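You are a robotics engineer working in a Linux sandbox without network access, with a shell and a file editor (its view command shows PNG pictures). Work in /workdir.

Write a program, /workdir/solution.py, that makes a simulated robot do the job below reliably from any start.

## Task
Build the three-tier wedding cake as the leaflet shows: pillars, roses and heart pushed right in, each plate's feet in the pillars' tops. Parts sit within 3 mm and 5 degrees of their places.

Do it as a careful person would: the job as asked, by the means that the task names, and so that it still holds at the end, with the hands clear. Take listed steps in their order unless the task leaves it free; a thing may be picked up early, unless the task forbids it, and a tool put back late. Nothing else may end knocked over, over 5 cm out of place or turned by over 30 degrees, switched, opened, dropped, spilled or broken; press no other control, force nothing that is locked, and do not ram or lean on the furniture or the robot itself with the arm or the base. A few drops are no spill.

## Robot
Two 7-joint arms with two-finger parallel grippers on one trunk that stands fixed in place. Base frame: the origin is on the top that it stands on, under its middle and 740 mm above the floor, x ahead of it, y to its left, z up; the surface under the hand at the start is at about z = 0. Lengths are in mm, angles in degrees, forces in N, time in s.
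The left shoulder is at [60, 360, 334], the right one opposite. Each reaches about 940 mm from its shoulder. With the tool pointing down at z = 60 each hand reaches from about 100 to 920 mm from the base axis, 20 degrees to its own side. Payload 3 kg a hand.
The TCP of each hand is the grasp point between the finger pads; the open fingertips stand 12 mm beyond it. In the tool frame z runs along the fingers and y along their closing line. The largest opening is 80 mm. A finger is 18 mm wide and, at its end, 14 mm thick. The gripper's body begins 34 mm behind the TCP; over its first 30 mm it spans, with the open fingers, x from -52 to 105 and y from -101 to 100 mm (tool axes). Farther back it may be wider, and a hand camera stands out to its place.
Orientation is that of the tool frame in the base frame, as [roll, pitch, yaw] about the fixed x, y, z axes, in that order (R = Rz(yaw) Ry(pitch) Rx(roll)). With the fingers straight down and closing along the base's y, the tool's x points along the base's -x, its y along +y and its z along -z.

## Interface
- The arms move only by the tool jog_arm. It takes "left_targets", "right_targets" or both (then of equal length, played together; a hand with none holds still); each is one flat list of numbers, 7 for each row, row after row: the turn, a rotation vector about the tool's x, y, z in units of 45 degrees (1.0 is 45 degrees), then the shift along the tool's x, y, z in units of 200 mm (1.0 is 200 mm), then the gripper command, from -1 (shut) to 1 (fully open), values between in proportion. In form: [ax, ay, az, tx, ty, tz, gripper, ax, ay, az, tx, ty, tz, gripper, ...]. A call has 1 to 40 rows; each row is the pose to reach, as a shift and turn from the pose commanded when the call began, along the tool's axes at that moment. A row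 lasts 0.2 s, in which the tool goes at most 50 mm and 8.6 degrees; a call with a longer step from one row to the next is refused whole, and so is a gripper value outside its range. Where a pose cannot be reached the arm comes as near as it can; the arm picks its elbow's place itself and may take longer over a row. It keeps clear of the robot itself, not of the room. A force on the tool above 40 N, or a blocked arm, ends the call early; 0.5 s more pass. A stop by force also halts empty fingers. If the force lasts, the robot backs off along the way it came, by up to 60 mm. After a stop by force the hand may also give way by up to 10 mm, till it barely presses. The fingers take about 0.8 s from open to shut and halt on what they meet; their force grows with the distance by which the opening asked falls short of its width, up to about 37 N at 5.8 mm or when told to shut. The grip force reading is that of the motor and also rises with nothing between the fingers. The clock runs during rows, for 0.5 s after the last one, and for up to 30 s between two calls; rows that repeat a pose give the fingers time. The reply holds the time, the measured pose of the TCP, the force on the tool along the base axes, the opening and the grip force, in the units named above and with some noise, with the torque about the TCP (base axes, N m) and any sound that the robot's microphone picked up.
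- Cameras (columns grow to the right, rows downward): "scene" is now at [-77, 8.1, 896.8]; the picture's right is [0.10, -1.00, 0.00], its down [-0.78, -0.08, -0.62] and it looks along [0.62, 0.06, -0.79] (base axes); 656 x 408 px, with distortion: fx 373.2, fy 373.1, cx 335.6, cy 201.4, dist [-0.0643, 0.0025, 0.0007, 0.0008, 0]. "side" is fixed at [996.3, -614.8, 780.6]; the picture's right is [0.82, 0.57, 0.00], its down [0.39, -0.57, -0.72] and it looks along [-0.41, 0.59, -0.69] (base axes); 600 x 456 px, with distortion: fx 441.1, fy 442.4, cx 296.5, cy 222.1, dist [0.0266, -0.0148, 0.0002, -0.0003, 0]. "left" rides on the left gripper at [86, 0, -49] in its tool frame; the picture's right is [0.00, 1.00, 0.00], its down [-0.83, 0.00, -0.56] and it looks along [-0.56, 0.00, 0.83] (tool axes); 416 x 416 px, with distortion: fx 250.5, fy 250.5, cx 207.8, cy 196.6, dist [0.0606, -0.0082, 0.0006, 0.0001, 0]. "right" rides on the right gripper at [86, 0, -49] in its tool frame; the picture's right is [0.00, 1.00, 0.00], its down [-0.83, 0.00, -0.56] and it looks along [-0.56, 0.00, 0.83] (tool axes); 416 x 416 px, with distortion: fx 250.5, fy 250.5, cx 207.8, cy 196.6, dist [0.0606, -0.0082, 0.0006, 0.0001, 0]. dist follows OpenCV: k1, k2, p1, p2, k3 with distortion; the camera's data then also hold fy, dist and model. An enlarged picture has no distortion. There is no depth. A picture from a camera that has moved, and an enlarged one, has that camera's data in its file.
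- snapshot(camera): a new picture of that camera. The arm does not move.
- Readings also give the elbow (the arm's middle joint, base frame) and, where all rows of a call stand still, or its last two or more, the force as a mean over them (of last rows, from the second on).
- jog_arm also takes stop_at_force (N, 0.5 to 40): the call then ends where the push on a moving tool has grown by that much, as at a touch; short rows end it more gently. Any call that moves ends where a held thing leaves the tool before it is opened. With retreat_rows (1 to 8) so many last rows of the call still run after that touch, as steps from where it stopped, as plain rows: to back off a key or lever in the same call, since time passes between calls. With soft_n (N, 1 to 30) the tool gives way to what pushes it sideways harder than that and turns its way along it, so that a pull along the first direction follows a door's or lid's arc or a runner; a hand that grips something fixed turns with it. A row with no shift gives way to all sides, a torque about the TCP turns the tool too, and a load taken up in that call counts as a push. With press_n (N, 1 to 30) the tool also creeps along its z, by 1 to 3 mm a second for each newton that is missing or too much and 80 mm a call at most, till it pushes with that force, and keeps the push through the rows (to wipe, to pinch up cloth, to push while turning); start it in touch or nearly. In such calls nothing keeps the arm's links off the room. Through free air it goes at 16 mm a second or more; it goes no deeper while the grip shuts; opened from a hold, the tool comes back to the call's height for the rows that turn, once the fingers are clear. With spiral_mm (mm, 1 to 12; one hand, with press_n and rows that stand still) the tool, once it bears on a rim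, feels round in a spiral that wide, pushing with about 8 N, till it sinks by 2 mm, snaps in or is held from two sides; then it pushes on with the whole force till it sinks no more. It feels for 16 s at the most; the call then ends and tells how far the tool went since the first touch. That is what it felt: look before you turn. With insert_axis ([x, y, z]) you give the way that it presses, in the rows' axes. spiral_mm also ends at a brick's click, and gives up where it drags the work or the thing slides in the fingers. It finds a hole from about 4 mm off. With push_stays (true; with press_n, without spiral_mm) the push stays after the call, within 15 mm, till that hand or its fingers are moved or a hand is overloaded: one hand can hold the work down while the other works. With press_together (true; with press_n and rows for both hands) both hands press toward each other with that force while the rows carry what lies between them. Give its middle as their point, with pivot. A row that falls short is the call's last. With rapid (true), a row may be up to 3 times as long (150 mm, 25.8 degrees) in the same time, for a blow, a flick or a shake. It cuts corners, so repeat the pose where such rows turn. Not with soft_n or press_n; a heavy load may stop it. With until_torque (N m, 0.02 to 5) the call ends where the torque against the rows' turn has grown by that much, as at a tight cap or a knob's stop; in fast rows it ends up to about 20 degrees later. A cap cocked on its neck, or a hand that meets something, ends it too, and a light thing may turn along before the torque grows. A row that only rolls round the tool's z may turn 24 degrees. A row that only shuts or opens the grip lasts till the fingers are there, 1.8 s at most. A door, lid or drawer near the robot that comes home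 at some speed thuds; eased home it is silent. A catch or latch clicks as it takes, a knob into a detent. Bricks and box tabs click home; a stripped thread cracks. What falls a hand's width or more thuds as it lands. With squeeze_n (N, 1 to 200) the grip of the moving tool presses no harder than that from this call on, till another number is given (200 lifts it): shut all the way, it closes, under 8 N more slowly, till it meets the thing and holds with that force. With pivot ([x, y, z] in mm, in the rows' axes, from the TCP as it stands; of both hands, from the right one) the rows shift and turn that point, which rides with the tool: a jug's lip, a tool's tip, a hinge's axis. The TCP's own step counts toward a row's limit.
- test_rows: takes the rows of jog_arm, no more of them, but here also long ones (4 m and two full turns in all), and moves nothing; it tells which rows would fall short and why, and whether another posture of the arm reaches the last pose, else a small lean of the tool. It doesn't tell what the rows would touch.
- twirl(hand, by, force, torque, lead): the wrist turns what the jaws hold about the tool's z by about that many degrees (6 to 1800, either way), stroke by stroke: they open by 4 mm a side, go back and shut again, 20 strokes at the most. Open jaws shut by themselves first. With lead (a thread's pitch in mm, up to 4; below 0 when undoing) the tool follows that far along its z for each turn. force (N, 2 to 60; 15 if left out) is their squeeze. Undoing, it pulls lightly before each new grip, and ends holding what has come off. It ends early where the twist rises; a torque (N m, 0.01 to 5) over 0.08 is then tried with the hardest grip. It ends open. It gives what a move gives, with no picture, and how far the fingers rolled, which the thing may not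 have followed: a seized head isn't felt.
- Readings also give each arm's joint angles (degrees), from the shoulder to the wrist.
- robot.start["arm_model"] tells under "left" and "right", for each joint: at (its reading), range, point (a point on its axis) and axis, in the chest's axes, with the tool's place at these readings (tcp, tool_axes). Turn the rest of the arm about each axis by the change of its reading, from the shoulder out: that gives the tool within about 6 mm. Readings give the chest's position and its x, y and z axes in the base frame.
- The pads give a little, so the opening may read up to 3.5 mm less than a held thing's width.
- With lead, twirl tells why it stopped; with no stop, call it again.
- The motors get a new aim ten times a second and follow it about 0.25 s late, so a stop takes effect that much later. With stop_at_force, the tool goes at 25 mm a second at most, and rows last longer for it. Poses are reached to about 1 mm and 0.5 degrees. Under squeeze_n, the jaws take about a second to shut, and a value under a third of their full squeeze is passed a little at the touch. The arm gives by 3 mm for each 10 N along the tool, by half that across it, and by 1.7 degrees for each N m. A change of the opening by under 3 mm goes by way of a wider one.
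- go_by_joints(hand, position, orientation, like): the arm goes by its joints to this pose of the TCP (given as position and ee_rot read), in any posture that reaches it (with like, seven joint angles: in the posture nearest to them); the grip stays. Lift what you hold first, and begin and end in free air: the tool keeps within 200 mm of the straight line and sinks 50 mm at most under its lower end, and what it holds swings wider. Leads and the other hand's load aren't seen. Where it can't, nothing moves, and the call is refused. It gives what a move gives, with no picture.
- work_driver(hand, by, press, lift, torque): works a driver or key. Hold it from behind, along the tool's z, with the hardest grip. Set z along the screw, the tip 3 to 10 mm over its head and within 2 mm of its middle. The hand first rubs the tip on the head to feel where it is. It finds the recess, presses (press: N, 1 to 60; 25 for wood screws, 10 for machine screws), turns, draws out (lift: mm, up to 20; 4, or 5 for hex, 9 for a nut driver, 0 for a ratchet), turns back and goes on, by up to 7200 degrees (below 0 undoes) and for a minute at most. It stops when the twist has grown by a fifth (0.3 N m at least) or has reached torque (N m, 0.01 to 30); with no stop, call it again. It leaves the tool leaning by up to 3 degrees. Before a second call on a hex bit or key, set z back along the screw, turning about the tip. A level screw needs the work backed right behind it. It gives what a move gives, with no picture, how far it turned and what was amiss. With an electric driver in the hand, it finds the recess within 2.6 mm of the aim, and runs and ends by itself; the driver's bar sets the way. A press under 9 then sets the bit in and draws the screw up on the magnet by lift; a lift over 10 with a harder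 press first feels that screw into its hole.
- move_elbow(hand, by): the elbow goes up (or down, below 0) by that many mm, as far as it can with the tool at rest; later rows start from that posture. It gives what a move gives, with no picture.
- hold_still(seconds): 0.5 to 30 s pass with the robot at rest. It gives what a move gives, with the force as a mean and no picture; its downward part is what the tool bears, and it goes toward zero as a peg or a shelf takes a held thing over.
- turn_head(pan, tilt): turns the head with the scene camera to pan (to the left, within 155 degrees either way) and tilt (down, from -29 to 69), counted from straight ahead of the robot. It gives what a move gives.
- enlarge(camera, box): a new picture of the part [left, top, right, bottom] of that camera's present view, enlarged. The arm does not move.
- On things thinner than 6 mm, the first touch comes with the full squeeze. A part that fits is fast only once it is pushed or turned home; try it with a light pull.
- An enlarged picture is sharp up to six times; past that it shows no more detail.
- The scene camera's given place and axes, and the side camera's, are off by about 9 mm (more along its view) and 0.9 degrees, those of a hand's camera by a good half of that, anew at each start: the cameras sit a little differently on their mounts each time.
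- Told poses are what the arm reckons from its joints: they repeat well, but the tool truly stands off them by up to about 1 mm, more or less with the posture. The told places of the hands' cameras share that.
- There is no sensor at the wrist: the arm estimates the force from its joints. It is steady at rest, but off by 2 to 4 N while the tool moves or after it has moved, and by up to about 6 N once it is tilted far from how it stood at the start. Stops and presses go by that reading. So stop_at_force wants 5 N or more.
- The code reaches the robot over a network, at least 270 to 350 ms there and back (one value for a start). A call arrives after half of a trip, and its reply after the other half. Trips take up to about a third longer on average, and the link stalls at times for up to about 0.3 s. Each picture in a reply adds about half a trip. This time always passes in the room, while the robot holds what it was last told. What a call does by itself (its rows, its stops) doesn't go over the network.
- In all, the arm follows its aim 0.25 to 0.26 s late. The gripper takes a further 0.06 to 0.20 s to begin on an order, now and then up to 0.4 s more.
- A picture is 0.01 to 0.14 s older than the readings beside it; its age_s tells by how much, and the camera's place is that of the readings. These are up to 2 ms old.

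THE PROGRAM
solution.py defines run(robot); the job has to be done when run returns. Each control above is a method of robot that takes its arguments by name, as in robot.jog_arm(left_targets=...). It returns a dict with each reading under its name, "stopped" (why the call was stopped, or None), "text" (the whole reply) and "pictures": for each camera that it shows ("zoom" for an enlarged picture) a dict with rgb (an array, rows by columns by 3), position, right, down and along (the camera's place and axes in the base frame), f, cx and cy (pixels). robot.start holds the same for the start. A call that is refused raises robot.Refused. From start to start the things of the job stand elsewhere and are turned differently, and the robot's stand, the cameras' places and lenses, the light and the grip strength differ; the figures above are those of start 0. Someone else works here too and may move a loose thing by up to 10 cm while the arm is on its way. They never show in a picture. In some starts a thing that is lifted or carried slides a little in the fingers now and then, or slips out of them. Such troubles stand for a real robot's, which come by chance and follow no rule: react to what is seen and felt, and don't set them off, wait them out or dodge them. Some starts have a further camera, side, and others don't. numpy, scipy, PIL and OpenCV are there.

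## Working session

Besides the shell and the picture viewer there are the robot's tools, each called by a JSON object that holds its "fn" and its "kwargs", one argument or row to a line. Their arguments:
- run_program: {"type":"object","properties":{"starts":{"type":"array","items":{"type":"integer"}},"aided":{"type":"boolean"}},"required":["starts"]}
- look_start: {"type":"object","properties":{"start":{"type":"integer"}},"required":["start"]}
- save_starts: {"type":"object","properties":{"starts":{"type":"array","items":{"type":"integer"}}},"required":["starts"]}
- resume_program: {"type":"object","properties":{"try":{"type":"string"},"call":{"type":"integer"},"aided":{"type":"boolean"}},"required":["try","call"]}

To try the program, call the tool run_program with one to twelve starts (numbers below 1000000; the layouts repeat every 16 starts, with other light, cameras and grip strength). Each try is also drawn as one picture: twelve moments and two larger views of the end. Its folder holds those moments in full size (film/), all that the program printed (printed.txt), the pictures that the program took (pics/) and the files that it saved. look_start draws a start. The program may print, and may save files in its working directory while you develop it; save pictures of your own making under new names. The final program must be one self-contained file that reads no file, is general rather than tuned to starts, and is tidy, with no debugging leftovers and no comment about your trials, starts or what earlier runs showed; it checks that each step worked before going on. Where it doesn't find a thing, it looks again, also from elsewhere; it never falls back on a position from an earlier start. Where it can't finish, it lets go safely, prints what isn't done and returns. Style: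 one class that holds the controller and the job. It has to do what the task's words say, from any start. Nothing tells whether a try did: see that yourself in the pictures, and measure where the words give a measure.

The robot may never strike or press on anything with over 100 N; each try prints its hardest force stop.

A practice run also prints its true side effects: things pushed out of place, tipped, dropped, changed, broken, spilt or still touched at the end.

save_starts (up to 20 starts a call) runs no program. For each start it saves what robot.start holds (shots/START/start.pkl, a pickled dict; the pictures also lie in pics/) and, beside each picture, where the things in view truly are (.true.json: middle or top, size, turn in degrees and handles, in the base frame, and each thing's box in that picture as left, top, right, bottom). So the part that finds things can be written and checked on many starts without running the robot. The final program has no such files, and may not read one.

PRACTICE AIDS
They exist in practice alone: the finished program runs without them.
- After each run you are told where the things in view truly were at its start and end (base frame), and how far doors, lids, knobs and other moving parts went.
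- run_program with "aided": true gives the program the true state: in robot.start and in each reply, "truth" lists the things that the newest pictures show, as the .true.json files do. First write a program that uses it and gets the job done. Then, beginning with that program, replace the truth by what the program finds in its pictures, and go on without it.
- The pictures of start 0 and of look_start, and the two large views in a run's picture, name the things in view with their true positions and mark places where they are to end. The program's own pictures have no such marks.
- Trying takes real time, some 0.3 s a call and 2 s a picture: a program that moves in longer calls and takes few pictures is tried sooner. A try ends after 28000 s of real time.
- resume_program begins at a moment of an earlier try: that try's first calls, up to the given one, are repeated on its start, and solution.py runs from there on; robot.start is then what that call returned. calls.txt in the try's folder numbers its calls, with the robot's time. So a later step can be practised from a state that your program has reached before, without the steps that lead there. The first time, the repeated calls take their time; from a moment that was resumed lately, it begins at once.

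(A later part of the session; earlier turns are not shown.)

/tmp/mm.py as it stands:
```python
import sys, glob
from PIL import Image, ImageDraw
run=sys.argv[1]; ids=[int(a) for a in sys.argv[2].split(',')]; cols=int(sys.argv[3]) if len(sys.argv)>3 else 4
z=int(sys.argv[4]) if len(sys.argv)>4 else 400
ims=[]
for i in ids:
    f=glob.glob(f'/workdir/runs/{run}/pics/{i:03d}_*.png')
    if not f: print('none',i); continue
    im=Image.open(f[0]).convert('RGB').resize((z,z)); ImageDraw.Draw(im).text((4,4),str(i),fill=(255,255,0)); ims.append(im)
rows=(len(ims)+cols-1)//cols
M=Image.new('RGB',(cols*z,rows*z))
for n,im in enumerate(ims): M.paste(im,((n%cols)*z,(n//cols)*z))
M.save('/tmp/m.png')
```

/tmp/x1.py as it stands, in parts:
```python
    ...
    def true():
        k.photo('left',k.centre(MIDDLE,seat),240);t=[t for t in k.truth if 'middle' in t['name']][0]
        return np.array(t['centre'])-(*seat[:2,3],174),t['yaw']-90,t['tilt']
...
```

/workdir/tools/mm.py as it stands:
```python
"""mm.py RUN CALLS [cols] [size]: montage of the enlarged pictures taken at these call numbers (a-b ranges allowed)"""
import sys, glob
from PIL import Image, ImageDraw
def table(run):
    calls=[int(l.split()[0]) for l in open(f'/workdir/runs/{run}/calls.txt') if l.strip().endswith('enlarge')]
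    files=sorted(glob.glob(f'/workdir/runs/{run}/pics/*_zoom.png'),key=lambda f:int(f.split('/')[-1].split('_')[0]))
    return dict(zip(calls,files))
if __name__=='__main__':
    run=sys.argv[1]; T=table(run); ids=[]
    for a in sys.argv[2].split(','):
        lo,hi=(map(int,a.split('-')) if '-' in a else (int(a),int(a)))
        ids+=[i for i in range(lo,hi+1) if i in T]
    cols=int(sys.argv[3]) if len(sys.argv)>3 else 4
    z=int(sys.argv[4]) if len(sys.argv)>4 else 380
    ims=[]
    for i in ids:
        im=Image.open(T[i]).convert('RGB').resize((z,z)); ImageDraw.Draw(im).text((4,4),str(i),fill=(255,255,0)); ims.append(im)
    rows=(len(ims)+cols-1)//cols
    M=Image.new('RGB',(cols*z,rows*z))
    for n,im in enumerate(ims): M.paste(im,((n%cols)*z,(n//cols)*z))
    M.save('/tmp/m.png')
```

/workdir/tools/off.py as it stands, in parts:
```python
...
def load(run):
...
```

```bash
cd /workdir && ls runs | tail -20 && ls runs/054*
```

```text
048_start300006
048_start300009
049_start300003
050_start300003
051_start300003
052_start300003
052_start300005
053_start400003
053_start400005
053_start400007
053_start400009
053_start400011
053_start400012
054_start400013
054_start400015
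054_start500000
054_start500002
054_start500004
054_start500008
055_start400015
runs/054_start400013:
calls.txt
film
film.png
pics
printed.txt
solution.py

runs/054_start400015:
calls.txt
film
film.png
pics
printed.txt
solution.py

runs/054_start500000:
calls.txt
film
film.png
pics
printed.txt
solution.py

runs/054_start500002:
calls.txt
film
film.png
pics
printed.txt
solution.py

runs/054_start500004:
calls.txt
film
film.png
pics
printed.txt
solution.py

runs/054_start500008:
calls.txt
film
film.png
pics
printed.txt
solution.py
```

```bash
cd /workdir && ls shots | head -100 | tr '\n' ' ' && echo && python3 - <<'E'
import json,glob
for s in (0,1,9,15):
    fs=sorted(glob.glob(f'shots/{s}/pics/*.true.json'))
    for f in fs:
        d=json.load(open(f))
        L=d if isinstance(d,list) else d.get('things',d)
        for t in L:
            if 'leaf' in json.dumps(t).lower(): print(s,f.split('/')[-1],t)
E
cat /tmp/tun.py; cat runs/054_start400015/printed.txt | head -60
```

```text
0 1 10 11 12 13 14 15 2 3 4 5 6 7 8 9 9000 9001 9002 9003 9004 9005 9006 9007 9008 9009 9010 9011 9012 9013 9014 9015 9016 9017 9018 9019 9020 9021 9022 9023 9024 9025 9026 9027 9028 9029 9030 9031 9032 9033 9034 9035 9036 9037 9038 9039 9040 9041 9042 9043 9044 9045 9046 9047 9048 9049 9050 9051 9052 9053 9054 9055 9056 9057 9058 9059 9060 9061 9062 9063 9064 9065 9066 9067 9068 9069 9070 9071 9072 9073 9074 9075 9076 9077 9078 9079 
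0 000_left.true.json {'name': 'wedding cake leaflet', 'centre': [293.0, -147.0, 133.0], 'size': [420.0, 193.0, 265.0], 'yaw': 86.0, 'tilt': 0, 'foot_top_z': [0.0, 265.0], 'box': [-19, -30, 152, 8]}
0 000_right.true.json {'name': 'wedding cake leaflet', 'centre': [293.0, -147.0, 133.0], 'size': [420.0, 193.0, 265.0], 'yaw': 86.0, 'tilt': 0, 'foot_top_z': [0.0, 265.0]}
0 000_scene.true.json {'name': 'wedding cake leaflet', 'centre': [293.0, -147.0, 133.0], 'size': [420.0, 193.0, 265.0], 'yaw': 86.0, 'tilt': 0, 'foot_top_z': [0.0, 265.0], 'box': [323, 260, 555, 366]}
0 000_side.true.json {'name': 'wedding cake leaflet', 'centre': [293.0, -147.0, 133.0], 'size': [420.0, 193.0, 265.0], 'yaw': 86.0, 'tilt': 0, 'foot_top_z': [0.0, 265.0], 'box': [27, 127, 250, 307]}
1 000_left.true.json {'name': 'wedding cake leaflet', 'centre': [341.0, -340.0, 133.0], 'size': [420.0, 193.0, 265.0], 'yaw': 87.0, 'tilt': 0, 'foot_top_z': [0.0, 265.0]}
1 000_right.true.json {'name': 'wedding cake leaflet', 'centre': [341.0, -340.0, 133.0], 'size': [420.0, 193.0, 265.0], 'yaw': 87.0, 'tilt': 0, 'foot_top_z': [0.0, 265.0]}
1 000_scene.true.json {'name': 'wedding cake leaflet', 'centre': [341.0, -340.0, 133.0], 'size': [420.0, 193.0, 265.0], 'yaw': 87.0, 'tilt': 0, 'foot_top_z': [0.0, 265.0], 'box': [417, 251, 666, 362]}
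1 000_side.true.json {'name': 'wedding cake leaflet', 'centre': [341.0, -340.0, 133.0], 'size': [420.0, 193.0, 265.0], 'yaw': 87.0, 'tilt': 0, 'foot_top_z': [0.0, 265.0], 'box': [-16, 166, 240, 369]}
9 000_left.true.json {'name': 'wedding cake leaflet', 'centre': [353.0, -82.0, 133.0], 'size': [420.0, 193.0, 265.0], 'yaw': 96.0, 'tilt': 0, 'foot_top_z': [0.0, 265.0], 'box': [-19, -30, 93, 46]}
9 000_right.true.json {'name': 'wedding cake leaflet', 'centre': [353.0, -82.0, 133.0], 'size': [420.0, 193.0, 265.0], 'yaw': 96.0, 'tilt': 0, 'foot_top_z': [0.0, 265.0], 'box': [159, -30, 435, 46]}
9 000_scene.true.json {'name': 'wedding cake leaflet', 'centre': [353.0, -82.0, 133.0], 'size': [420.0, 193.0, 265.0], 'yaw': 96.0, 'tilt': 0, 'foot_top_z': [0.0, 265.0], 'box': [337, 299, 560, 403]}
9 000_side.true.json {'name': 'wedding cake leaflet', 'centre': [353.0, -82.0, 133.0], 'size': [420.0, 193.0, 265.0], 'yaw': 96.0, 'tilt': 0, 'foot_top_z': [0.0, 265.0], 'box': [266, 16, 401, 201]}
15 000_left.true.json {'name': 'wedding cake leaflet', 'centre': [312.0, -283.0, 133.0], 'size': [420.0, 193.0, 265.0], 'yaw': 78.0, 'tilt': 0, 'foot_top_z': [0.0, 265.0]}
15 000_right.true.json {'name': 'wedding cake leaflet', 'centre': [312.0, -283.0, 133.0], 'size': [420.0, 193.0, 265.0], 'yaw': 78.0, 'tilt': 0, 'foot_top_z': [0.0, 265.0], 'box': [51, -30, 435, 52]}
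15 000_scene.true.json {'name': 'wedding cake leaflet', 'centre': [312.0, -283.0, 133.0], 'size': [420.0, 193.0, 265.0], 'yaw': 78.0, 'tilt': 0, 'foot_top_z': [0.0, 265.0], 'box': [378, 251, 613, 361]}
15 000_side.true.json {'name': 'wedding cake leaflet', 'centre': [312.0, -283.0, 133.0], 'size': [420.0, 193.0, 265.0], 'yaw': 78.0, 'tilt': 0, 'foot_top_z': [0.0, 265.0], 'box': [41, 180, 247, 377]}
from rescan import *
k,V=final('054_start400015')
lf=k.add(LEAFLET,frame((312,-283,0),-12.3))
hit=frame(np.array([290.5,-22.2,272.1])+k.arms['right'].bias,-179.6,35.6,-180)
pts=k.hand_points(80)
for dz in range(60,-75,-5):print(int(hit[2,3]+dz),round(float(k.clearance(pts,k.solids(lf),moved(hit,dz*UP))),1),end=' | ')
print()
T=table('054_start400015')
for c in 97,98,69,70:print(c,json.load(open(T[c].replace('.png','.json')))['position'])
cam=(hit@k.arms['right'].mount)[:3,3];print('camera at contact',cam.round(), 'goal camera z for slant 62, 400 mm:',88+400*np.cos(np.radians(62)),'70:',88+400*np.cos(np.radians(70)))
Setback: the right hand did not get where it should
The cake is built.
```

```bash
cd /workdir && cat src/d_look* src/f_find*
```

```text
    # ---------------------------------------------------------------- pictures

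    def photo(self, hand, point=None, size=0):
        """A picture from a hand's camera: all that it sees, or a field size mm wide round a point."""
        arm = self.arms[hand]
        width = arm.camera["rgb"].shape[0]
        corner, side = np.zeros(2), width
        if point is not None:
            x, y, depth = carry(inv(self.tool(hand) @ arm.mount @ arm.skew), [point])[0]
            side = np.clip(size * arm.camera["f"] / depth, width / 6, width)
            middle = np.array([x, y]) * arm.camera["f"] / depth + [arm.camera["cx"], arm.camera["cy"]]
            corner = np.clip(middle - side / 2, 0, width - side)
        picture = self.call("enlarge", camera=hand, box=[int(v) for v in (*corner, *corner + side)])["pictures"]["zoom"]
        told = np.eye(4)
        told[:3] = np.c_[picture["right"], picture["down"], picture["along"], picture["position"]]
        view = SimpleNamespace(hand=hand, told=told, rgb=picture["rgb"].astype(np.float32), told_f=picture["f"],
                               middle=np.array([picture["cx"], picture["cy"]]), maps={}, grippers=[
                solid for side in HANDS
                for solid in self.gripper_solids(self.tool(side), self.gap(side))])
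        return self.rectify(view)

    def rectify(self, view):
        """Gives a picture its camera's pose and focal length as far as they are calibrated."""
        arm = self.arms[view.hand]
        view.pose, view.f = moved(view.told @ arm.skew, arm.bias), view.told_f * arm.focus
        return view

    @staticmethod
    def project(view, points):
        local = carry(inv(view.pose), points)
        return local[..., :2] / np.maximum(local[..., 2:], 1) * view.f + view.middle

    @staticmethod
    def unproject(view, pixels, z):
        """Where the rays through these pixels meet the level z."""
        rays = np.c_[(pixels - view.middle) / view.f, np.ones(len(pixels))] @ view.pose[:3, :3].T
        return view.pose[:3, 3] + rays * ((z - view.pose[2, 3]) / np.minimum(rays[:, 2:], -1e-3))

    @staticmethod
    def sample(image, pixels, outside=0):
        flat = pixels.reshape(-1, pixels.shape[-2], 2).astype(np.float32)
        values = cv2.remap(image, flat, None, cv2.INTER_LINEAR, borderValue=(outside,) * 4)
        return values.reshape(pixels.shape[:-1] + image.shape[2:])

    def viewpoints(self, hand, point, slants, ranges, solids, yaws=range(0, 360, 30), near=25):
        """Options for looking at a point, slanted from the vertical by so much, with nothing in the line of sight."""
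        arm, options = self.arms[hand], []
        for (i, slant), (j, reach), yaw in product(enumerate(slants), enumerate(ranges), yaws):
            lens = frame(point, yaw + 90, 0, 180 - slant) @ frame((0, 0, -reach))
            sight = np.linspace(point, lens[:3, 3], int(reach / 10))[int(near / 10):-3]
            if self.clearance(np.c_[sight, np.linspace(0, 4, len(sight))], solids, enough=1) > 0:
                pose = lens @ inv(arm.mount @ arm.skew)
                options.append(SimpleNamespace(path=[pose], yaw=yaw, cost=12 * (i + j) + self.effort(hand, pose)))
        return options

    def look(self, hand, point, size, slants=(34, 20, 48), ranges=(230, 290), at=None, **more):
        """Brings a hand's camera to bear on a point (of the thing at) and takes a picture."""
        options = self.viewpoints(hand, point, slants, ranges, self.obstacles(at), **more)
        option = next(self.plan(hand, options, self.obstacles(), spare=25), None)
        if option is None:
            raise Setback(f"the {hand} camera cannot look at {np.round(point)}")
        self.go(hand, option)
        return self.photo(hand, point, size)

    def look_twice(self, point, size, at):
        """Two pictures whose lines of sight cross at a point, one from each hand if both can get there."""
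        (near, far), aspects = self.nearer_first(point), (point, size, (34, 45, 25), (260, 330), at)
        try:
            first = self.look(far, *aspects, yaws=range(0, 360, 20))
        except Setback:
            first = self.look(near, *aspects, yaws=range(0, 360, 20))
        return [first, self.look(near, *aspects, yaws=heading(first.pose[:3, 2]) + np.r_[70:300:20])]

    # ---------------------------------------------------------------- holes and the cameras' calibration

    def holes(self, view, z):
        """The round dark holes in bright level surfaces at the height z: rows of x, y, z and radius."""
        grey = cv2.GaussianBlur(view.rgb.mean(2), (0, 0), 0.7)
        scale = view.f / norm(self.unproject(view, np.array([grey.shape]) / 2, z)[0] - view.pose[:3, 3])
        ground = cv2.morphologyEx(grey, cv2.MORPH_CLOSE, np.ones((int(12 * scale) * 2 + 3,) * 2, np.uint8))
        shade = grey / (ground + 1)
        count, labels, stats, _ = cv2.connectedComponentsWithStats((shade < 0.75).astype(np.uint8))
        spokes, found = ring(1, 32), []
        for label in np.nonzero((stats[:, 4] > 6) & (stats[:, 4] < 500 * scale ** 2))[0]:
            rows, columns = np.nonzero(labels == label)
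            points = self.unproject(view, np.c_[columns, rows], z)
            centre = points.mean(0)
            spread = np.sqrt(np.maximum(np.linalg.eigvalsh(np.cov(points[:, :2].T)), 0)) * 2
            radius = spread.mean()
            if shade[rows, columns].min() > 0.5 or spread[0] < 0.7 * spread[1] or not 2.5 < radius < 11:
                continue
            for _ in range(2):
                steps = np.linspace(radius - 2 - 1 / scale, radius + 2 + 2 / scale, 80)
                values = self.sample(grey, self.project(view, centre + spokes[:, None] * steps[:, None]))
                outer = values[:, -8:].mean(1, keepdims=True)
                radii = steps[-1 - np.argmax(values[:, ::-1] < 0.8 * outer, 1)]
                terms = np.c_[spokes[:, :2], np.ones(len(spokes))]
                *shift, radius = circle = np.linalg.lstsq(terms, radii, rcond=None)[0]
                centre[:2] += shift
            if np.std(radii - terms @ circle) < 0.3 + 0.3 / scale and outer.min() > 0.7 * outer.max():
                found.append([*centre, radius])
        return np.array(found).reshape(-1, 4)

    @staticmethod
    def triangle(holes, radius, tolerance=0.08):
        """The frame of three big holes that lie evenly round a circle, with x to the one nearest the robot."""
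        best, pose = tolerance, None
        for three in combinations(holes[holes[:, 3] > 6, :3], 3):
            centre = np.mean(three, 0)
            arms = (three - centre)[:, :2] @ [1, 1j]
            error = np.abs(np.abs(arms) / radius - 1).max()
            if error < best:
                best, pose = error, frame(centre, 180 + wrap(np.angle((arms ** 3).sum(), deg=True) / 3 - 180, 120))
        return pose

    def sight_cake(self, view):
        """The bottom tier's pose by its holes, and those that a picture shows with their pixels; None if too few.

        A camera that is not yet calibrated may show the pattern a good deal too large or too small.
        """
        holes = self.holes(view, BOTTOM.top)
        pose = self.triangle(holes, norm(TALL_SEATS[0]), tolerance=0.18)
        if pose is None:
            return None
        patterns = carry(pose, np.linspace(0.8, 1.2, 21)[:, None, None] * BOTTOM.sockets)
        gaps = min(norm(patterns[:, :, None] - holes[:, :3], axis=3), key=lambda gaps: gaps.min(1).clip(0, 4).sum())
        seen = gaps.min(1) < 4
        if seen.sum() < 4:
            return None
        pixels = self.project(view, holes[gaps.argmin(1)[seen], :3])
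        return SimpleNamespace(view=view, pose=pose, points=BOTTOM.sockets[seen], pixels=pixels)

    def calibrate(self, hand, tier):
        """Finds how the camera really sits on the hand from several views of the bottom tier's six holes."""
        arm, sightings = self.arms[hand], []
        bearing = heading(tier.pose[:3, 3] - arm.points[1])
        for turn, slant, reach in (-140, 22, 300), (-80, 42, 230), (-10, 45, 300), (25, 15, 220), (85, 30, 260):
            yaws = bearing + SIDE[hand] * turn + np.array([-12, 0, 12])
            try:
                view = self.look(hand, tier.pose[:3, 3], 215, (slant, 34), (reach, 320), tier, yaws=yaws)
            except Setback:
                continue
            sighting = self.sight_cake(view)
            if sighting:
                tier.pose = sighting.pose
                sightings.append(sighting)
        if len(sightings) < 4:
            raise Setback("the bottom tier's holes were not seen often enough")

        def misfit(x):
            arm.skew, arm.focus, errors = twist(x[:6]), 1 + x[6] / 100, [x[:7] / [60, 60, 60, 6, 6, 6, 6]]
            for seen in sightings:
                pixels = self.project(self.rectify(seen.view), carry(frame(x[7:10], x[10]), seen.points))
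                errors.append((pixels - seen.pixels).ravel() * 250 / seen.view.f)
            return np.concatenate(errors)

        arm.bias = np.zeros(3)
        start = np.r_[np.zeros(7), tier.pose[:3, 3], 180 + wrap(heading(tier.pose[:3, 0]) - 180, 120)]
        result = least_squares(misfit, start, loss="soft_l1", f_scale=0.3)
        error = np.sqrt(np.mean(misfit(result.x) ** 2))
        if error > 0.6:
            arm.skew, arm.focus = np.eye(4), 1.0
            raise Setback(f"the {hand} camera's views of the bottom tier do not agree")
        spots = carry(tier.pose, np.r_[ring(25, 24), ring(65, 24)])
        icing = np.concatenate([self.sample(seen.view.rgb, self.project(seen.view, spots)) for seen in sightings])
        unclipped = icing.max(1) <= np.clip(245, *np.percentile(icing.max(1), (5, 50)))
        arm.icing = np.log(icing[unclipped] + 4).mean(0)
        return frame(result.x[7:10], result.x[10])

    # ---------------------------------------------------------------- keeping track of the things

    def having(self, sort):
        return [thing for thing in self.things if thing.kind is sort]

    def add(self, sort, pose, placed=False):
        self.things.append(SimpleNamespace(kind=sort, pose=pose, placed=placed, studied=placed, doubtful=False))
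        return self.things[-1]

    def forget(self, thing):
        self.things = [other for other in self.things if other is not thing]

    @staticmethod
    def centre(sort, pose):
        return carry(pose, [sort.middle])[0]

    def carriers(self, sort):
        return [hand for hand, arm in self.arms.items() if arm.load is not None and arm.load.kind is sort]

    def missing(self, sort):
        return sort.count - len(self.carriers(sort)) - len(self.having(sort))

    @staticmethod
    def nearer_first(point):
        return HANDS if point[1] > 0 else HANDS[::-1]

    def take_stock(self, view, sorts, levels, thorough):
        """Drops the loose things that a picture shows to be gone, then adds the missing ones that it shows.

        A thorough search also takes in parts that lean, and what it finds is doubtful until seen from other sides.
        """
        for thing in [thing for thing in self.things if not thing.placed]:
            sort, solids = thing.kind, self.clutter(thing)
            if (self.visible(view, carry(thing.pose, sort.core), solids).mean() > 0.7
                    and self.fit(sort, thing.pose, [view], (2, 2, 0, 0, 0, 1), solids, rounds=6)[1] < 0.15):
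                self.forget(thing)
        for sort in filter(self.missing, sorts):
            hits = self.search(sort, view, self.missing(sort), levels if sort.peg else (0,), sort.stances)
            hits += self.search(sort, view, 1, (0,), sort.leanings) if thorough else []
            for pose, mark in sorted(hits, key=lambda hit: -hit[1]):
                core = carry(pose, sort.core)
                if mark > 0.25 and self.missing(sort) and not any(
                        self.covered(view, core, other) for other in self.things if other.kind.colour == sort.colour):
                    close = self.photo(view.hand, core.mean(0), 1.3 * sort.length + 50)
                    pose, mark = self.fit(sort, pose, [close], self.slack(sort, pose, 2, 0), self.clutter(), rounds=8)
                    if sort.peg and 0.6 * sort.sure < mark < sort.sure:
                        pose, mark = self.fit(sort, pose, [close], (2, 2, 0, 4, 4, 4), self.clutter())
                    if mark > sort.sure:
                        self.add(sort, pose).doubtful = thorough

    def covered(self, view, points, thing):
        """Whether most of these points fall on a known thing of a like size in the picture."""
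        hull = cv2.convexHull(self.project(view, carry(thing.pose, thing.kind.bulk[:, :3])).astype(np.float32))
        inside = [cv2.pointPolygonTest(hull, tuple(pixel), False) > 0 for pixel in self.project(view, points)]
        return np.mean(inside) > 0.5 and thing.kind.width < 3 * np.ptp(points, axis=0).max()

    @staticmethod
    def slack(sort, pose, across, up):
        """How far a thing at rest may be off a pose, for a fit: an upright one stays upright."""
        lean = 0 if tilt(pose) < 1 else 4
        return across, across, up, lean, lean, 0 if sort.round and not lean else 4

    def tour(self):
        """Yields the number of one station after another, with the picture from there."""
        for number, (hand, point, slants, reach, yaws) in enumerate(STATIONS):
            try:
                if self.arms[OTHER[hand]].aim[2, 3] < 300:
                    self.park(OTHER[hand])
                view = self.look(hand, np.array(point), 2000, slants, (reach,), yaws=yaws, near=200)
            except Setback:
                continue
            yield number, view

    def scan(self, sorts):
        """Looks over the table until nothing of these sorts is missing."""
        again = bool(self.overviews)
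        for number, view in self.tour() if any(map(self.missing, sorts)) else []:
            tops = {round(thing.pose[2, 3]) for sort in (BOTTOM, MIDDLE, TOP) for thing in self.having(sort)}
            self.take_stock(view, sorts, (0, 12, BLOCK_HEIGHT, *tops) if number > 2 else (0,), again or number > 2)
            self.overviews[number], view.maps = view, {}
            if not any(map(self.missing, sorts)):
                self.study_strays()
                if not any(map(self.missing, sorts)):
                    break
        self.study_strays()

    def study_strays(self):
        """Takes a closer look at every new part that is doubtful or does not stand in a block."""
        blocks = [solid for thing in self.things if thing.kind.colour == "wood" for solid in self.solids(thing)]
        for part in [thing for thing in self.things if thing.kind.peg and not thing.studied]:
            outside = all(distance(solid, part.pose[None, :3, 3])[0] > -5 for solid in blocks)
            if part.doubtful or outside or tilt(part.pose) > 1:
                self.study(part)

    def study(self, part):
        """Makes out, from two sides, whether a part is there, how it rests and what is next to it."""
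        sort, spot = part.kind, self.centre(part.kind, part.pose)
        hand = self.nearer_first(spot)[0]
        views = [self.look(hand, spot, 230, (25, 12, 40), (260, 320), part)]
        yaws = heading(views[0].pose[:3, 2]) + np.r_[70:300:20]
        views.append(self.look(hand, spot, 230, (30, 42, 15), (260, 320), part, yaws=yaws))
        self.forget(part)
        for thing in self.things:
            if not thing.placed and norm(self.centre(thing.kind, thing.pose) - spot) < 130:
                spread = self.slack(thing.kind, thing.pose, 2, 0)
                pose, mark = self.fit(thing.kind, thing.pose, views, spread, self.clutter(thing))
                thing.pose = self.squared(thing.kind, pose) if mark > thing.kind.sure else thing.pose
        level = max(carry(part.pose, sort.bulk[:, :3])[:, 2].min(), 0) if tilt(part.pose) > 45 else 0
        starts, best = [part.pose], (sort.sure, None)
        for levels, stances, count in ({0, level if level > 8 else 0}, sort.stances, 5), ((0,), sort.leanings, 3):
            hits = [hit for view in views for hit in self.search(sort, view, 1, levels, stances)]
            starts += [pose for pose, _ in sorted(hits, key=lambda hit: -hit[1])[:count]]
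        for pose in starts:
            if norm(self.centre(sort, pose) - spot) < 60:
                for lean in (0, 10) if tilt(pose) < 1 else (10,):
                    turn = 0 if sort.round and not lean else 8
                    pose, mark = self.fit(sort, pose, views, (4, 4, 5, lean, lean, turn), self.clutter(), rounds=14)
                    best = max(best, (mark - lean / 200, pose), key=lambda entry: entry[0])
        if best[1] is not None:
            self.add(sort, self.squared(sort, best[1])).studied = True

    @staticmethod
    def squared(sort, pose):
        """A round part's pose with its x level, since its turn about its own axis means nothing."""
        return spun(pose, np.cross(UP, pose[:3, 2])) if sort.round and tilt(pose) > 1 else pose

    def refit(self, thing, views):
        """Brings a thing's pose up to date from these pictures; it is forgotten if the last one does not show it."""
        sort, solids = thing.kind, self.clutter(thing)
        spread = np.array(self.slack(sort, thing.pose, 3, 1.5 if sort.peg else 0))
        spread[2:5] *= len(views) > 1
        pose, _ = self.fit(sort, thing.pose, views, spread, solids)
        if self.quality(sort, pose, views[-1:], solids) < 0.5 * sort.sure:
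            self.forget(thing)
            raise Setback(f"the {sort.name} is no longer where it was")
        thing.pose = spun(pose, thing.pose[:3, 0]) if sort.round else pose

    def survey(self):
        """Looks for whatever is missing; a block or the leaflet that a whole scan did not show is not sought again."""
        self.scan([sort for sort in KINDS if not any(sort is lost for lost in self.given_up)])
        self.given_up = [sort for sort in (LEAFLET, PILLAR_BLOCK, FLOWER_BLOCK) if self.missing(sort)]

    def loose(self, sort):
        """The things of a sort that are to be placed next: those that stray on the cake, else upright ones first."""
        self.survey()
        things = [thing for thing in self.having(sort) if not thing.placed]
        if not things:
            raise Setback(f"no {sort.name} was found")
        cake = drum(self.having(BOTTOM)[0].pose, BOTTOM.radius, 0, 400)
        strays = [thing for thing in things if distance(cake, [self.centre(sort, thing.pose)])[0] < 0]
        return sorted(strays or things, key=lambda thing: (round(tilt(thing.pose) / 30), thing.studied))

    def orient(self):
        """Finds the bottom tier, calibrates both cameras on it and ties both arms to one frame."""
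        self.things = []
        sighting = next(filter(None, (self.sight_cake(view) for _, view in self.tour())), None)
        if sighting is None:
            raise Setback("the bottom tier was not found")
        tier = self.add(BOTTOM, sighting.pose)
        poses = {hand: self.calibrate(hand, tier) for hand in HANDS[::-1]}
        middle = np.mean([pose[:3, 3] for pose in poses.values()], 0)
        tier.pose = frame((*middle[:2], BOTTOM.top), heading(sum(pose[:3, 0] for pose in poses.values())))
        tier.placed = True
        for hand, arm in self.arms.items():
            arm.bias = tier.pose[:3, 3] - poses[hand][:3, 3]
            arm.aim = moved(arm.aim, arm.bias)

    def find_cake(self):
        """Checks where the cake stands by its outline, and how it is turned by the dark of its holes and roses."""
        cake, hand = self.having(BOTTOM)[0], min(HANDS, key=lambda hand: self.arms[hand].load is not None)
        placed = [thing for thing in self.things if thing.placed]
        self.park(OTHER[hand])
        view = self.look(hand, cake.pose[:3, 3], 2000, (12, 25), (450,), near=400)

        def paleness(poses, points):
            return self.sample(self.colour(view, "pale"), self.project(view, carry(poses, points))).mean(1)

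        poses = cake.pose @ twist(lattice(*[range(-132, 133, 6)] * 2, *[[0]] * 4))
        pose = poses[np.argmax(paleness(poses, ring(92, 60)) - paleness(poses, ring(135, 60, -BOTTOM.top)) / 2)]
        pose, mark = self.fit(BOTTOM, pose, [view], (6, 6, 0, 0, 0, 0), self.clutter(*placed), rounds=14)
        dark = [socket + ring(bore / 2, 8) for socket, bore in zip(BOTTOM.sockets, BOTTOM.bores)]
        dark += [carry(inv(cake.pose) @ rose.pose, ring(13, 24, 43)) for rose in self.having(ROSE) if rose.placed]
        poses = pose @ twist(lattice(*[[0]] * 5, np.arange(-60, 60, 0.5)))
        shade = np.convolve(np.tile(paleness(poses, np.concatenate(dark)), 3), np.ones(9), "same")[240:480]
        pose = poses[shade.argmin()]
        if mark > 0.35 and np.greater(apart(pose, cake.pose), (4, 4)).any():
            motion = pose @ inv(cake.pose)
            for thing in placed:
                thing.pose = motion @ thing.pose
```

```bash
cd /workdir && cat runs/055_start400015/printed.txt | cut -c1-900 | head -40; ls runs/055_start400015/pics | tail; sed -n 86,96p runs/054_start400015/calls.txt | cut -c1-400; python3 - <<'E'
from PIL import Image
import glob,json
ims=[]
for s in (0,15,9,3,5,12):
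    try:
        im=Image.open(f'/workdir/shots/{s}/pics/000_side.png')
    except Exception as e: continue
    d=json.load(open(f'/workdir/shots/{s}/pics/000_side.true.json'))
    L=d if isinstance(d,list) else d.get('things',d)
    b=[t for t in L if 'leaf' in t['name']][0].get('box')
    if b:
        cx,cy=(b[0]+b[2])/2,(b[1]+b[3])/2
        ims.append(im.crop((cx-140,cy-140,cx+140,cy+140)).resize((560,560),Image.LANCZOS))
M=Image.new('RGB',(560*3,560*2))
for i,im in enumerate(ims[:6]):M.paste(im,(i%3*560,i//3*560))
M.save('/tmp/m.png')
E
```

```text
time_s: 183.5
left_position: [802.9, 215.3, 115.6]
left_ee_rot: [179.7, -0.3, 120.0]
left_wrist_force: [-2.5, -0.4, 0.1]
left_moment: [0.02, -0.15, -0.09]
left_finger_gap: 31.7
left_finger_force: 10.9
left_joint angles: [12.6, 52.6, -2.2, 70.2, 1.6, 57.2, -49.6]
left_elbow: [355.0, 298.0, 461.1]
right_position: [290.5, -22.2, 272.1]
right_ee_rot: [-180.0, 35.6, -179.6]
right_wrist_force: [-3.0, -0.6, 3.6]
right_moment: [-0.15, -0.17, 0.08]
right_finger_gap: 80.1
right_finger_force: 0.1
right_joint angles: [42.4, -26.3, 21.0, 159.3, -40.9, 34.8, 94.3]
right_elbow: [-12.0, -386.0, 650.9]
right joints allow a turn about the tool's z of: [90.0, -320.0]
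chest position: [-0.1, 0.3, 334.0]
chest axes: [[1.0, 0.0, 0.0], [0.0, 1.0, 0.0], [0.0, 0.0, 1.0]]
head pan, tilt: [4.1, 51.6]
stops so far: 1, the hardest at 40 N
stopped in row 3 (right hand): the force on the tool passed its limit at 40 N (the readings are from after the stop); the commanded pose is now the measured one
116_scene.json
116_scene.png
117_right.json
117_right.png
118_left.json
118_left.png
119_side.json
119_side.png
86 171.9 s jog_arm
87 173.3 s hold_still
88 176.2 s jog_arm
89 179.7 s jog_arm
90 182.1 s go_by_joints
91 183.5 s jog_arm
92 184.8 s hold_still
93 191.2 s jog_arm
94 192.7 s jog_arm
95 197.6 s jog_arm
96 198.9 s jog_armTraceback (most recent call last):
  File "<stdin>", line 10, in <module>
IndexError: list index out of range
```

View /tmp/m.png

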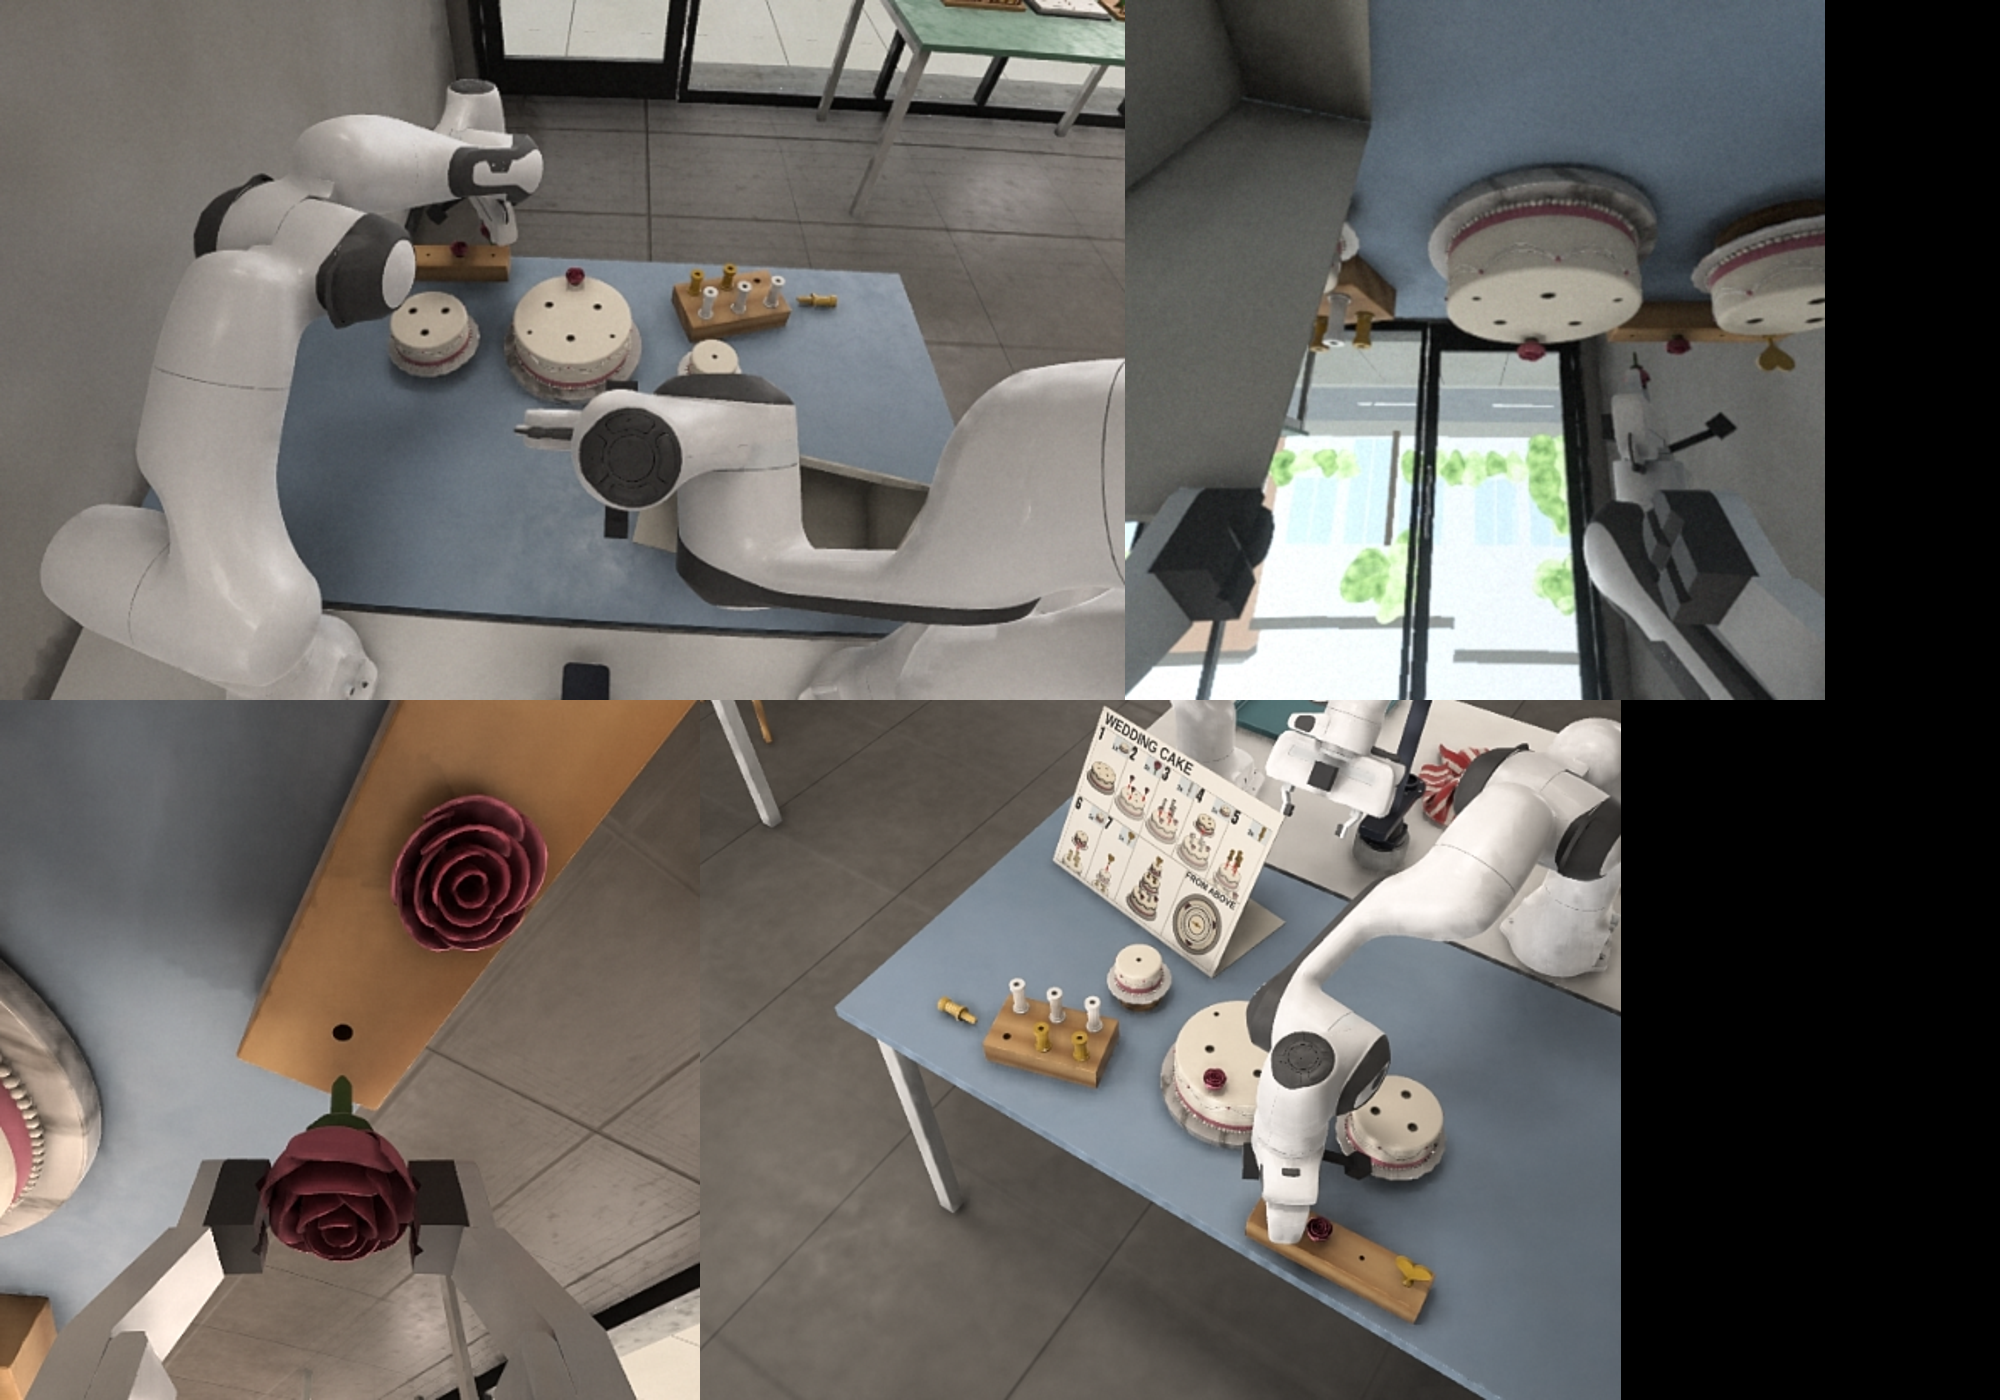

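```bash
cd /workdir && cat tools/fin.py && cat tools/rescan.py && cat /tmp/finals.txt | tr '\n' ' '
```

```text
"""final-build runs offline: from fin import *; k,V=final('027_start5012'); V(call,hand) -> view"""
from lg import *
import json
from mm import table
def final(run,first=None):
    n=int(run.split('start')[1])%16
    k=CakeBuilder(SimpleNamespace(start=pickle.load(open(f'/workdir/shots/{n}/start.pkl','rb'))))
    T=table(run)
    def V(call,hand,gap=60):
        J=json.load(open(T[call].replace('.png','.json')));told=np.eye(4);told[:3]=np.c_[J['right'],J['down'],J['along'],J['position']]
        rgb=cv2.imread(T[call])[:,:,::-1].astype(np.float32)
        tool=moved(told@inv(k.arms[hand].mount),k.arms[hand].bias)
        v=SimpleNamespace(hand=hand,told=told,rgb=rgb,told_f=J['f'],middle=np.array([J['cx'],J['cy']]),maps={},grippers=k.gripper_solids(tool,gap),tool=tool)
        return k.rectify(v)
    calls=iter(T);look=k.look
    k.look=lambda hand,*a,**kw:V(next(calls),hand)
    k.park=lambda *a,**kw:None
    k.orient();k.look=look;k.calls=list(T)
    return k,V
"""rescan.py SEEDS RUN...: replays the first stations of final-build runs and compares with the layout's truth"""
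from fin import *
import sys,time,os
NAMES={'middle cake tier':MIDDLE,'top cake tier':TOP,'heart topper':HEART,'tall white pillar':TALL,'short gold pillar':SHORT,'sugar rose':ROSE}
def truth(n):
    T={}
    for f in [f for f in glob.glob('/workdir/shots/*/pics/*.true.json') if int(f.split('/')[3])%16==n]:
        for t in json.load(open(f))['things']:
            nm=t['name'];s=NAMES.get(nm) or (PILLAR_BLOCK if 'pillar block' in nm else FLOWER_BLOCK if 'flower block' in nm else LEAFLET if 'leaflet' in nm else None)
            if s:T[nm,tuple(t['centre'])]=(s,np.array(t['centre']))
    return list(T.values())
def load_run(run):
    f=f'/tmp/cal_{run}.pkl'
    T=table(run);J={c:json.load(open(p.replace('.png','.json'))) for c,p in T.items() if c<110}
    k,V=final(run)
    st=[]
    for hand,point,*_ in STATIONS[:3]:
        for c,j in J.items():
            P,a=np.array(j['position']),np.array(j['along'])
            if c>20 and j['f']<270 and norm(np.cross(point-P,a))<15 and 420<norm(point-P)<500:
                st.append((hand,c,[d for d,i in J.items() if d>c and norm(P-i['position'])<1 and i['f']>270]));break
    return k,V,st
def replay(k,V,st,seed):
    k.random=np.random.default_rng(seed);k.things=k.things[:1]
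    for number,(hand,c,close) in enumerate(st):
        view=V(c,hand,80)
        def photo(h,point,size):
            depth=carry(inv(view.pose),[point])[0,2];side=np.clip(size*view.told_f/depth,416/6,416)
            mid=k.project(view,[point])[0];corner=np.clip(mid-side/2,0,416-side)
            for d in close:
                v=V(d,hand,80);w=v.rgb.shape[0]
                if abs(np.log(w/v.told_f/(side/view.told_f)))<0.2 and norm(k.project(v,k.unproject(view,np.array([corner+side/2]),point[2]))[0]-w/2)<0.12*w:return v
            z=416/side
            M=np.array([[z,0,-corner[0]*z],[0,z,-corner[1]*z]])
            return k.rectify(SimpleNamespace(hand=hand,told=view.told,rgb=cv2.warpAffine(view.rgb,M,(416,416),flags=cv2.INTER_LINEAR),told_f=view.told_f*z,middle=(view.middle-corner)*z,maps={},grippers=view.grippers))
        k.photo=photo
        k.take_stock(view,KINDS,(0,),False)
if __name__=='__main__':
    seeds=range(int(sys.argv[1]))
    for run in sys.argv[2:]:
        k,V,st=load_run(run);T=truth(int(run.split('start')[1])%16);out=[]
        t0=time.time()
        for seed in seeds:
            replay(k,V,st,seed);wrong=[]
            for th in k.things[1:]:
                c=th.pose[:3,3] if th.kind.colour=='wood' else k.centre(th.kind,th.pose)
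                d=min([norm((c-p)[:2]) for s,p in T if s is th.kind] or [0])
                if d>(60 if th.kind is LEAFLET else 8 if th.kind.colour=='wood' else 22):wrong.append('WRONG %s %s d%.0f'%(th.kind.name,c.round().astype(int).tolist(),d))
            out.append(wrong+['%s-%d'%(s.name,k.missing(s)) for s in KINDS if k.missing(s)])
        print(run,len(st),'%.0fs'%(time.time()-t0),out,flush=True)
027_start1008 027_start2001 027_start3010 027_start4003 027_start5012 027_start6005 033_start7004 033_start7008 033_start7010 033_start7012 033_start7015 033_start7022 034_start8001 034_start8003 034_start8005 034_start8008 034_start8010 034_start8015 042_start31209 042_start44406 042_start52811 042_start60813 042_start73604 042_start86408 043_start112000 043_start128001 043_start144002 043_start160003 043_start176014 047_start200000 047_start200002 047_start200004 047_start200008 047_start200010 047_start200014 048_start300001 048_start300003 048_start300005 048_start300006 048_start300009 
```

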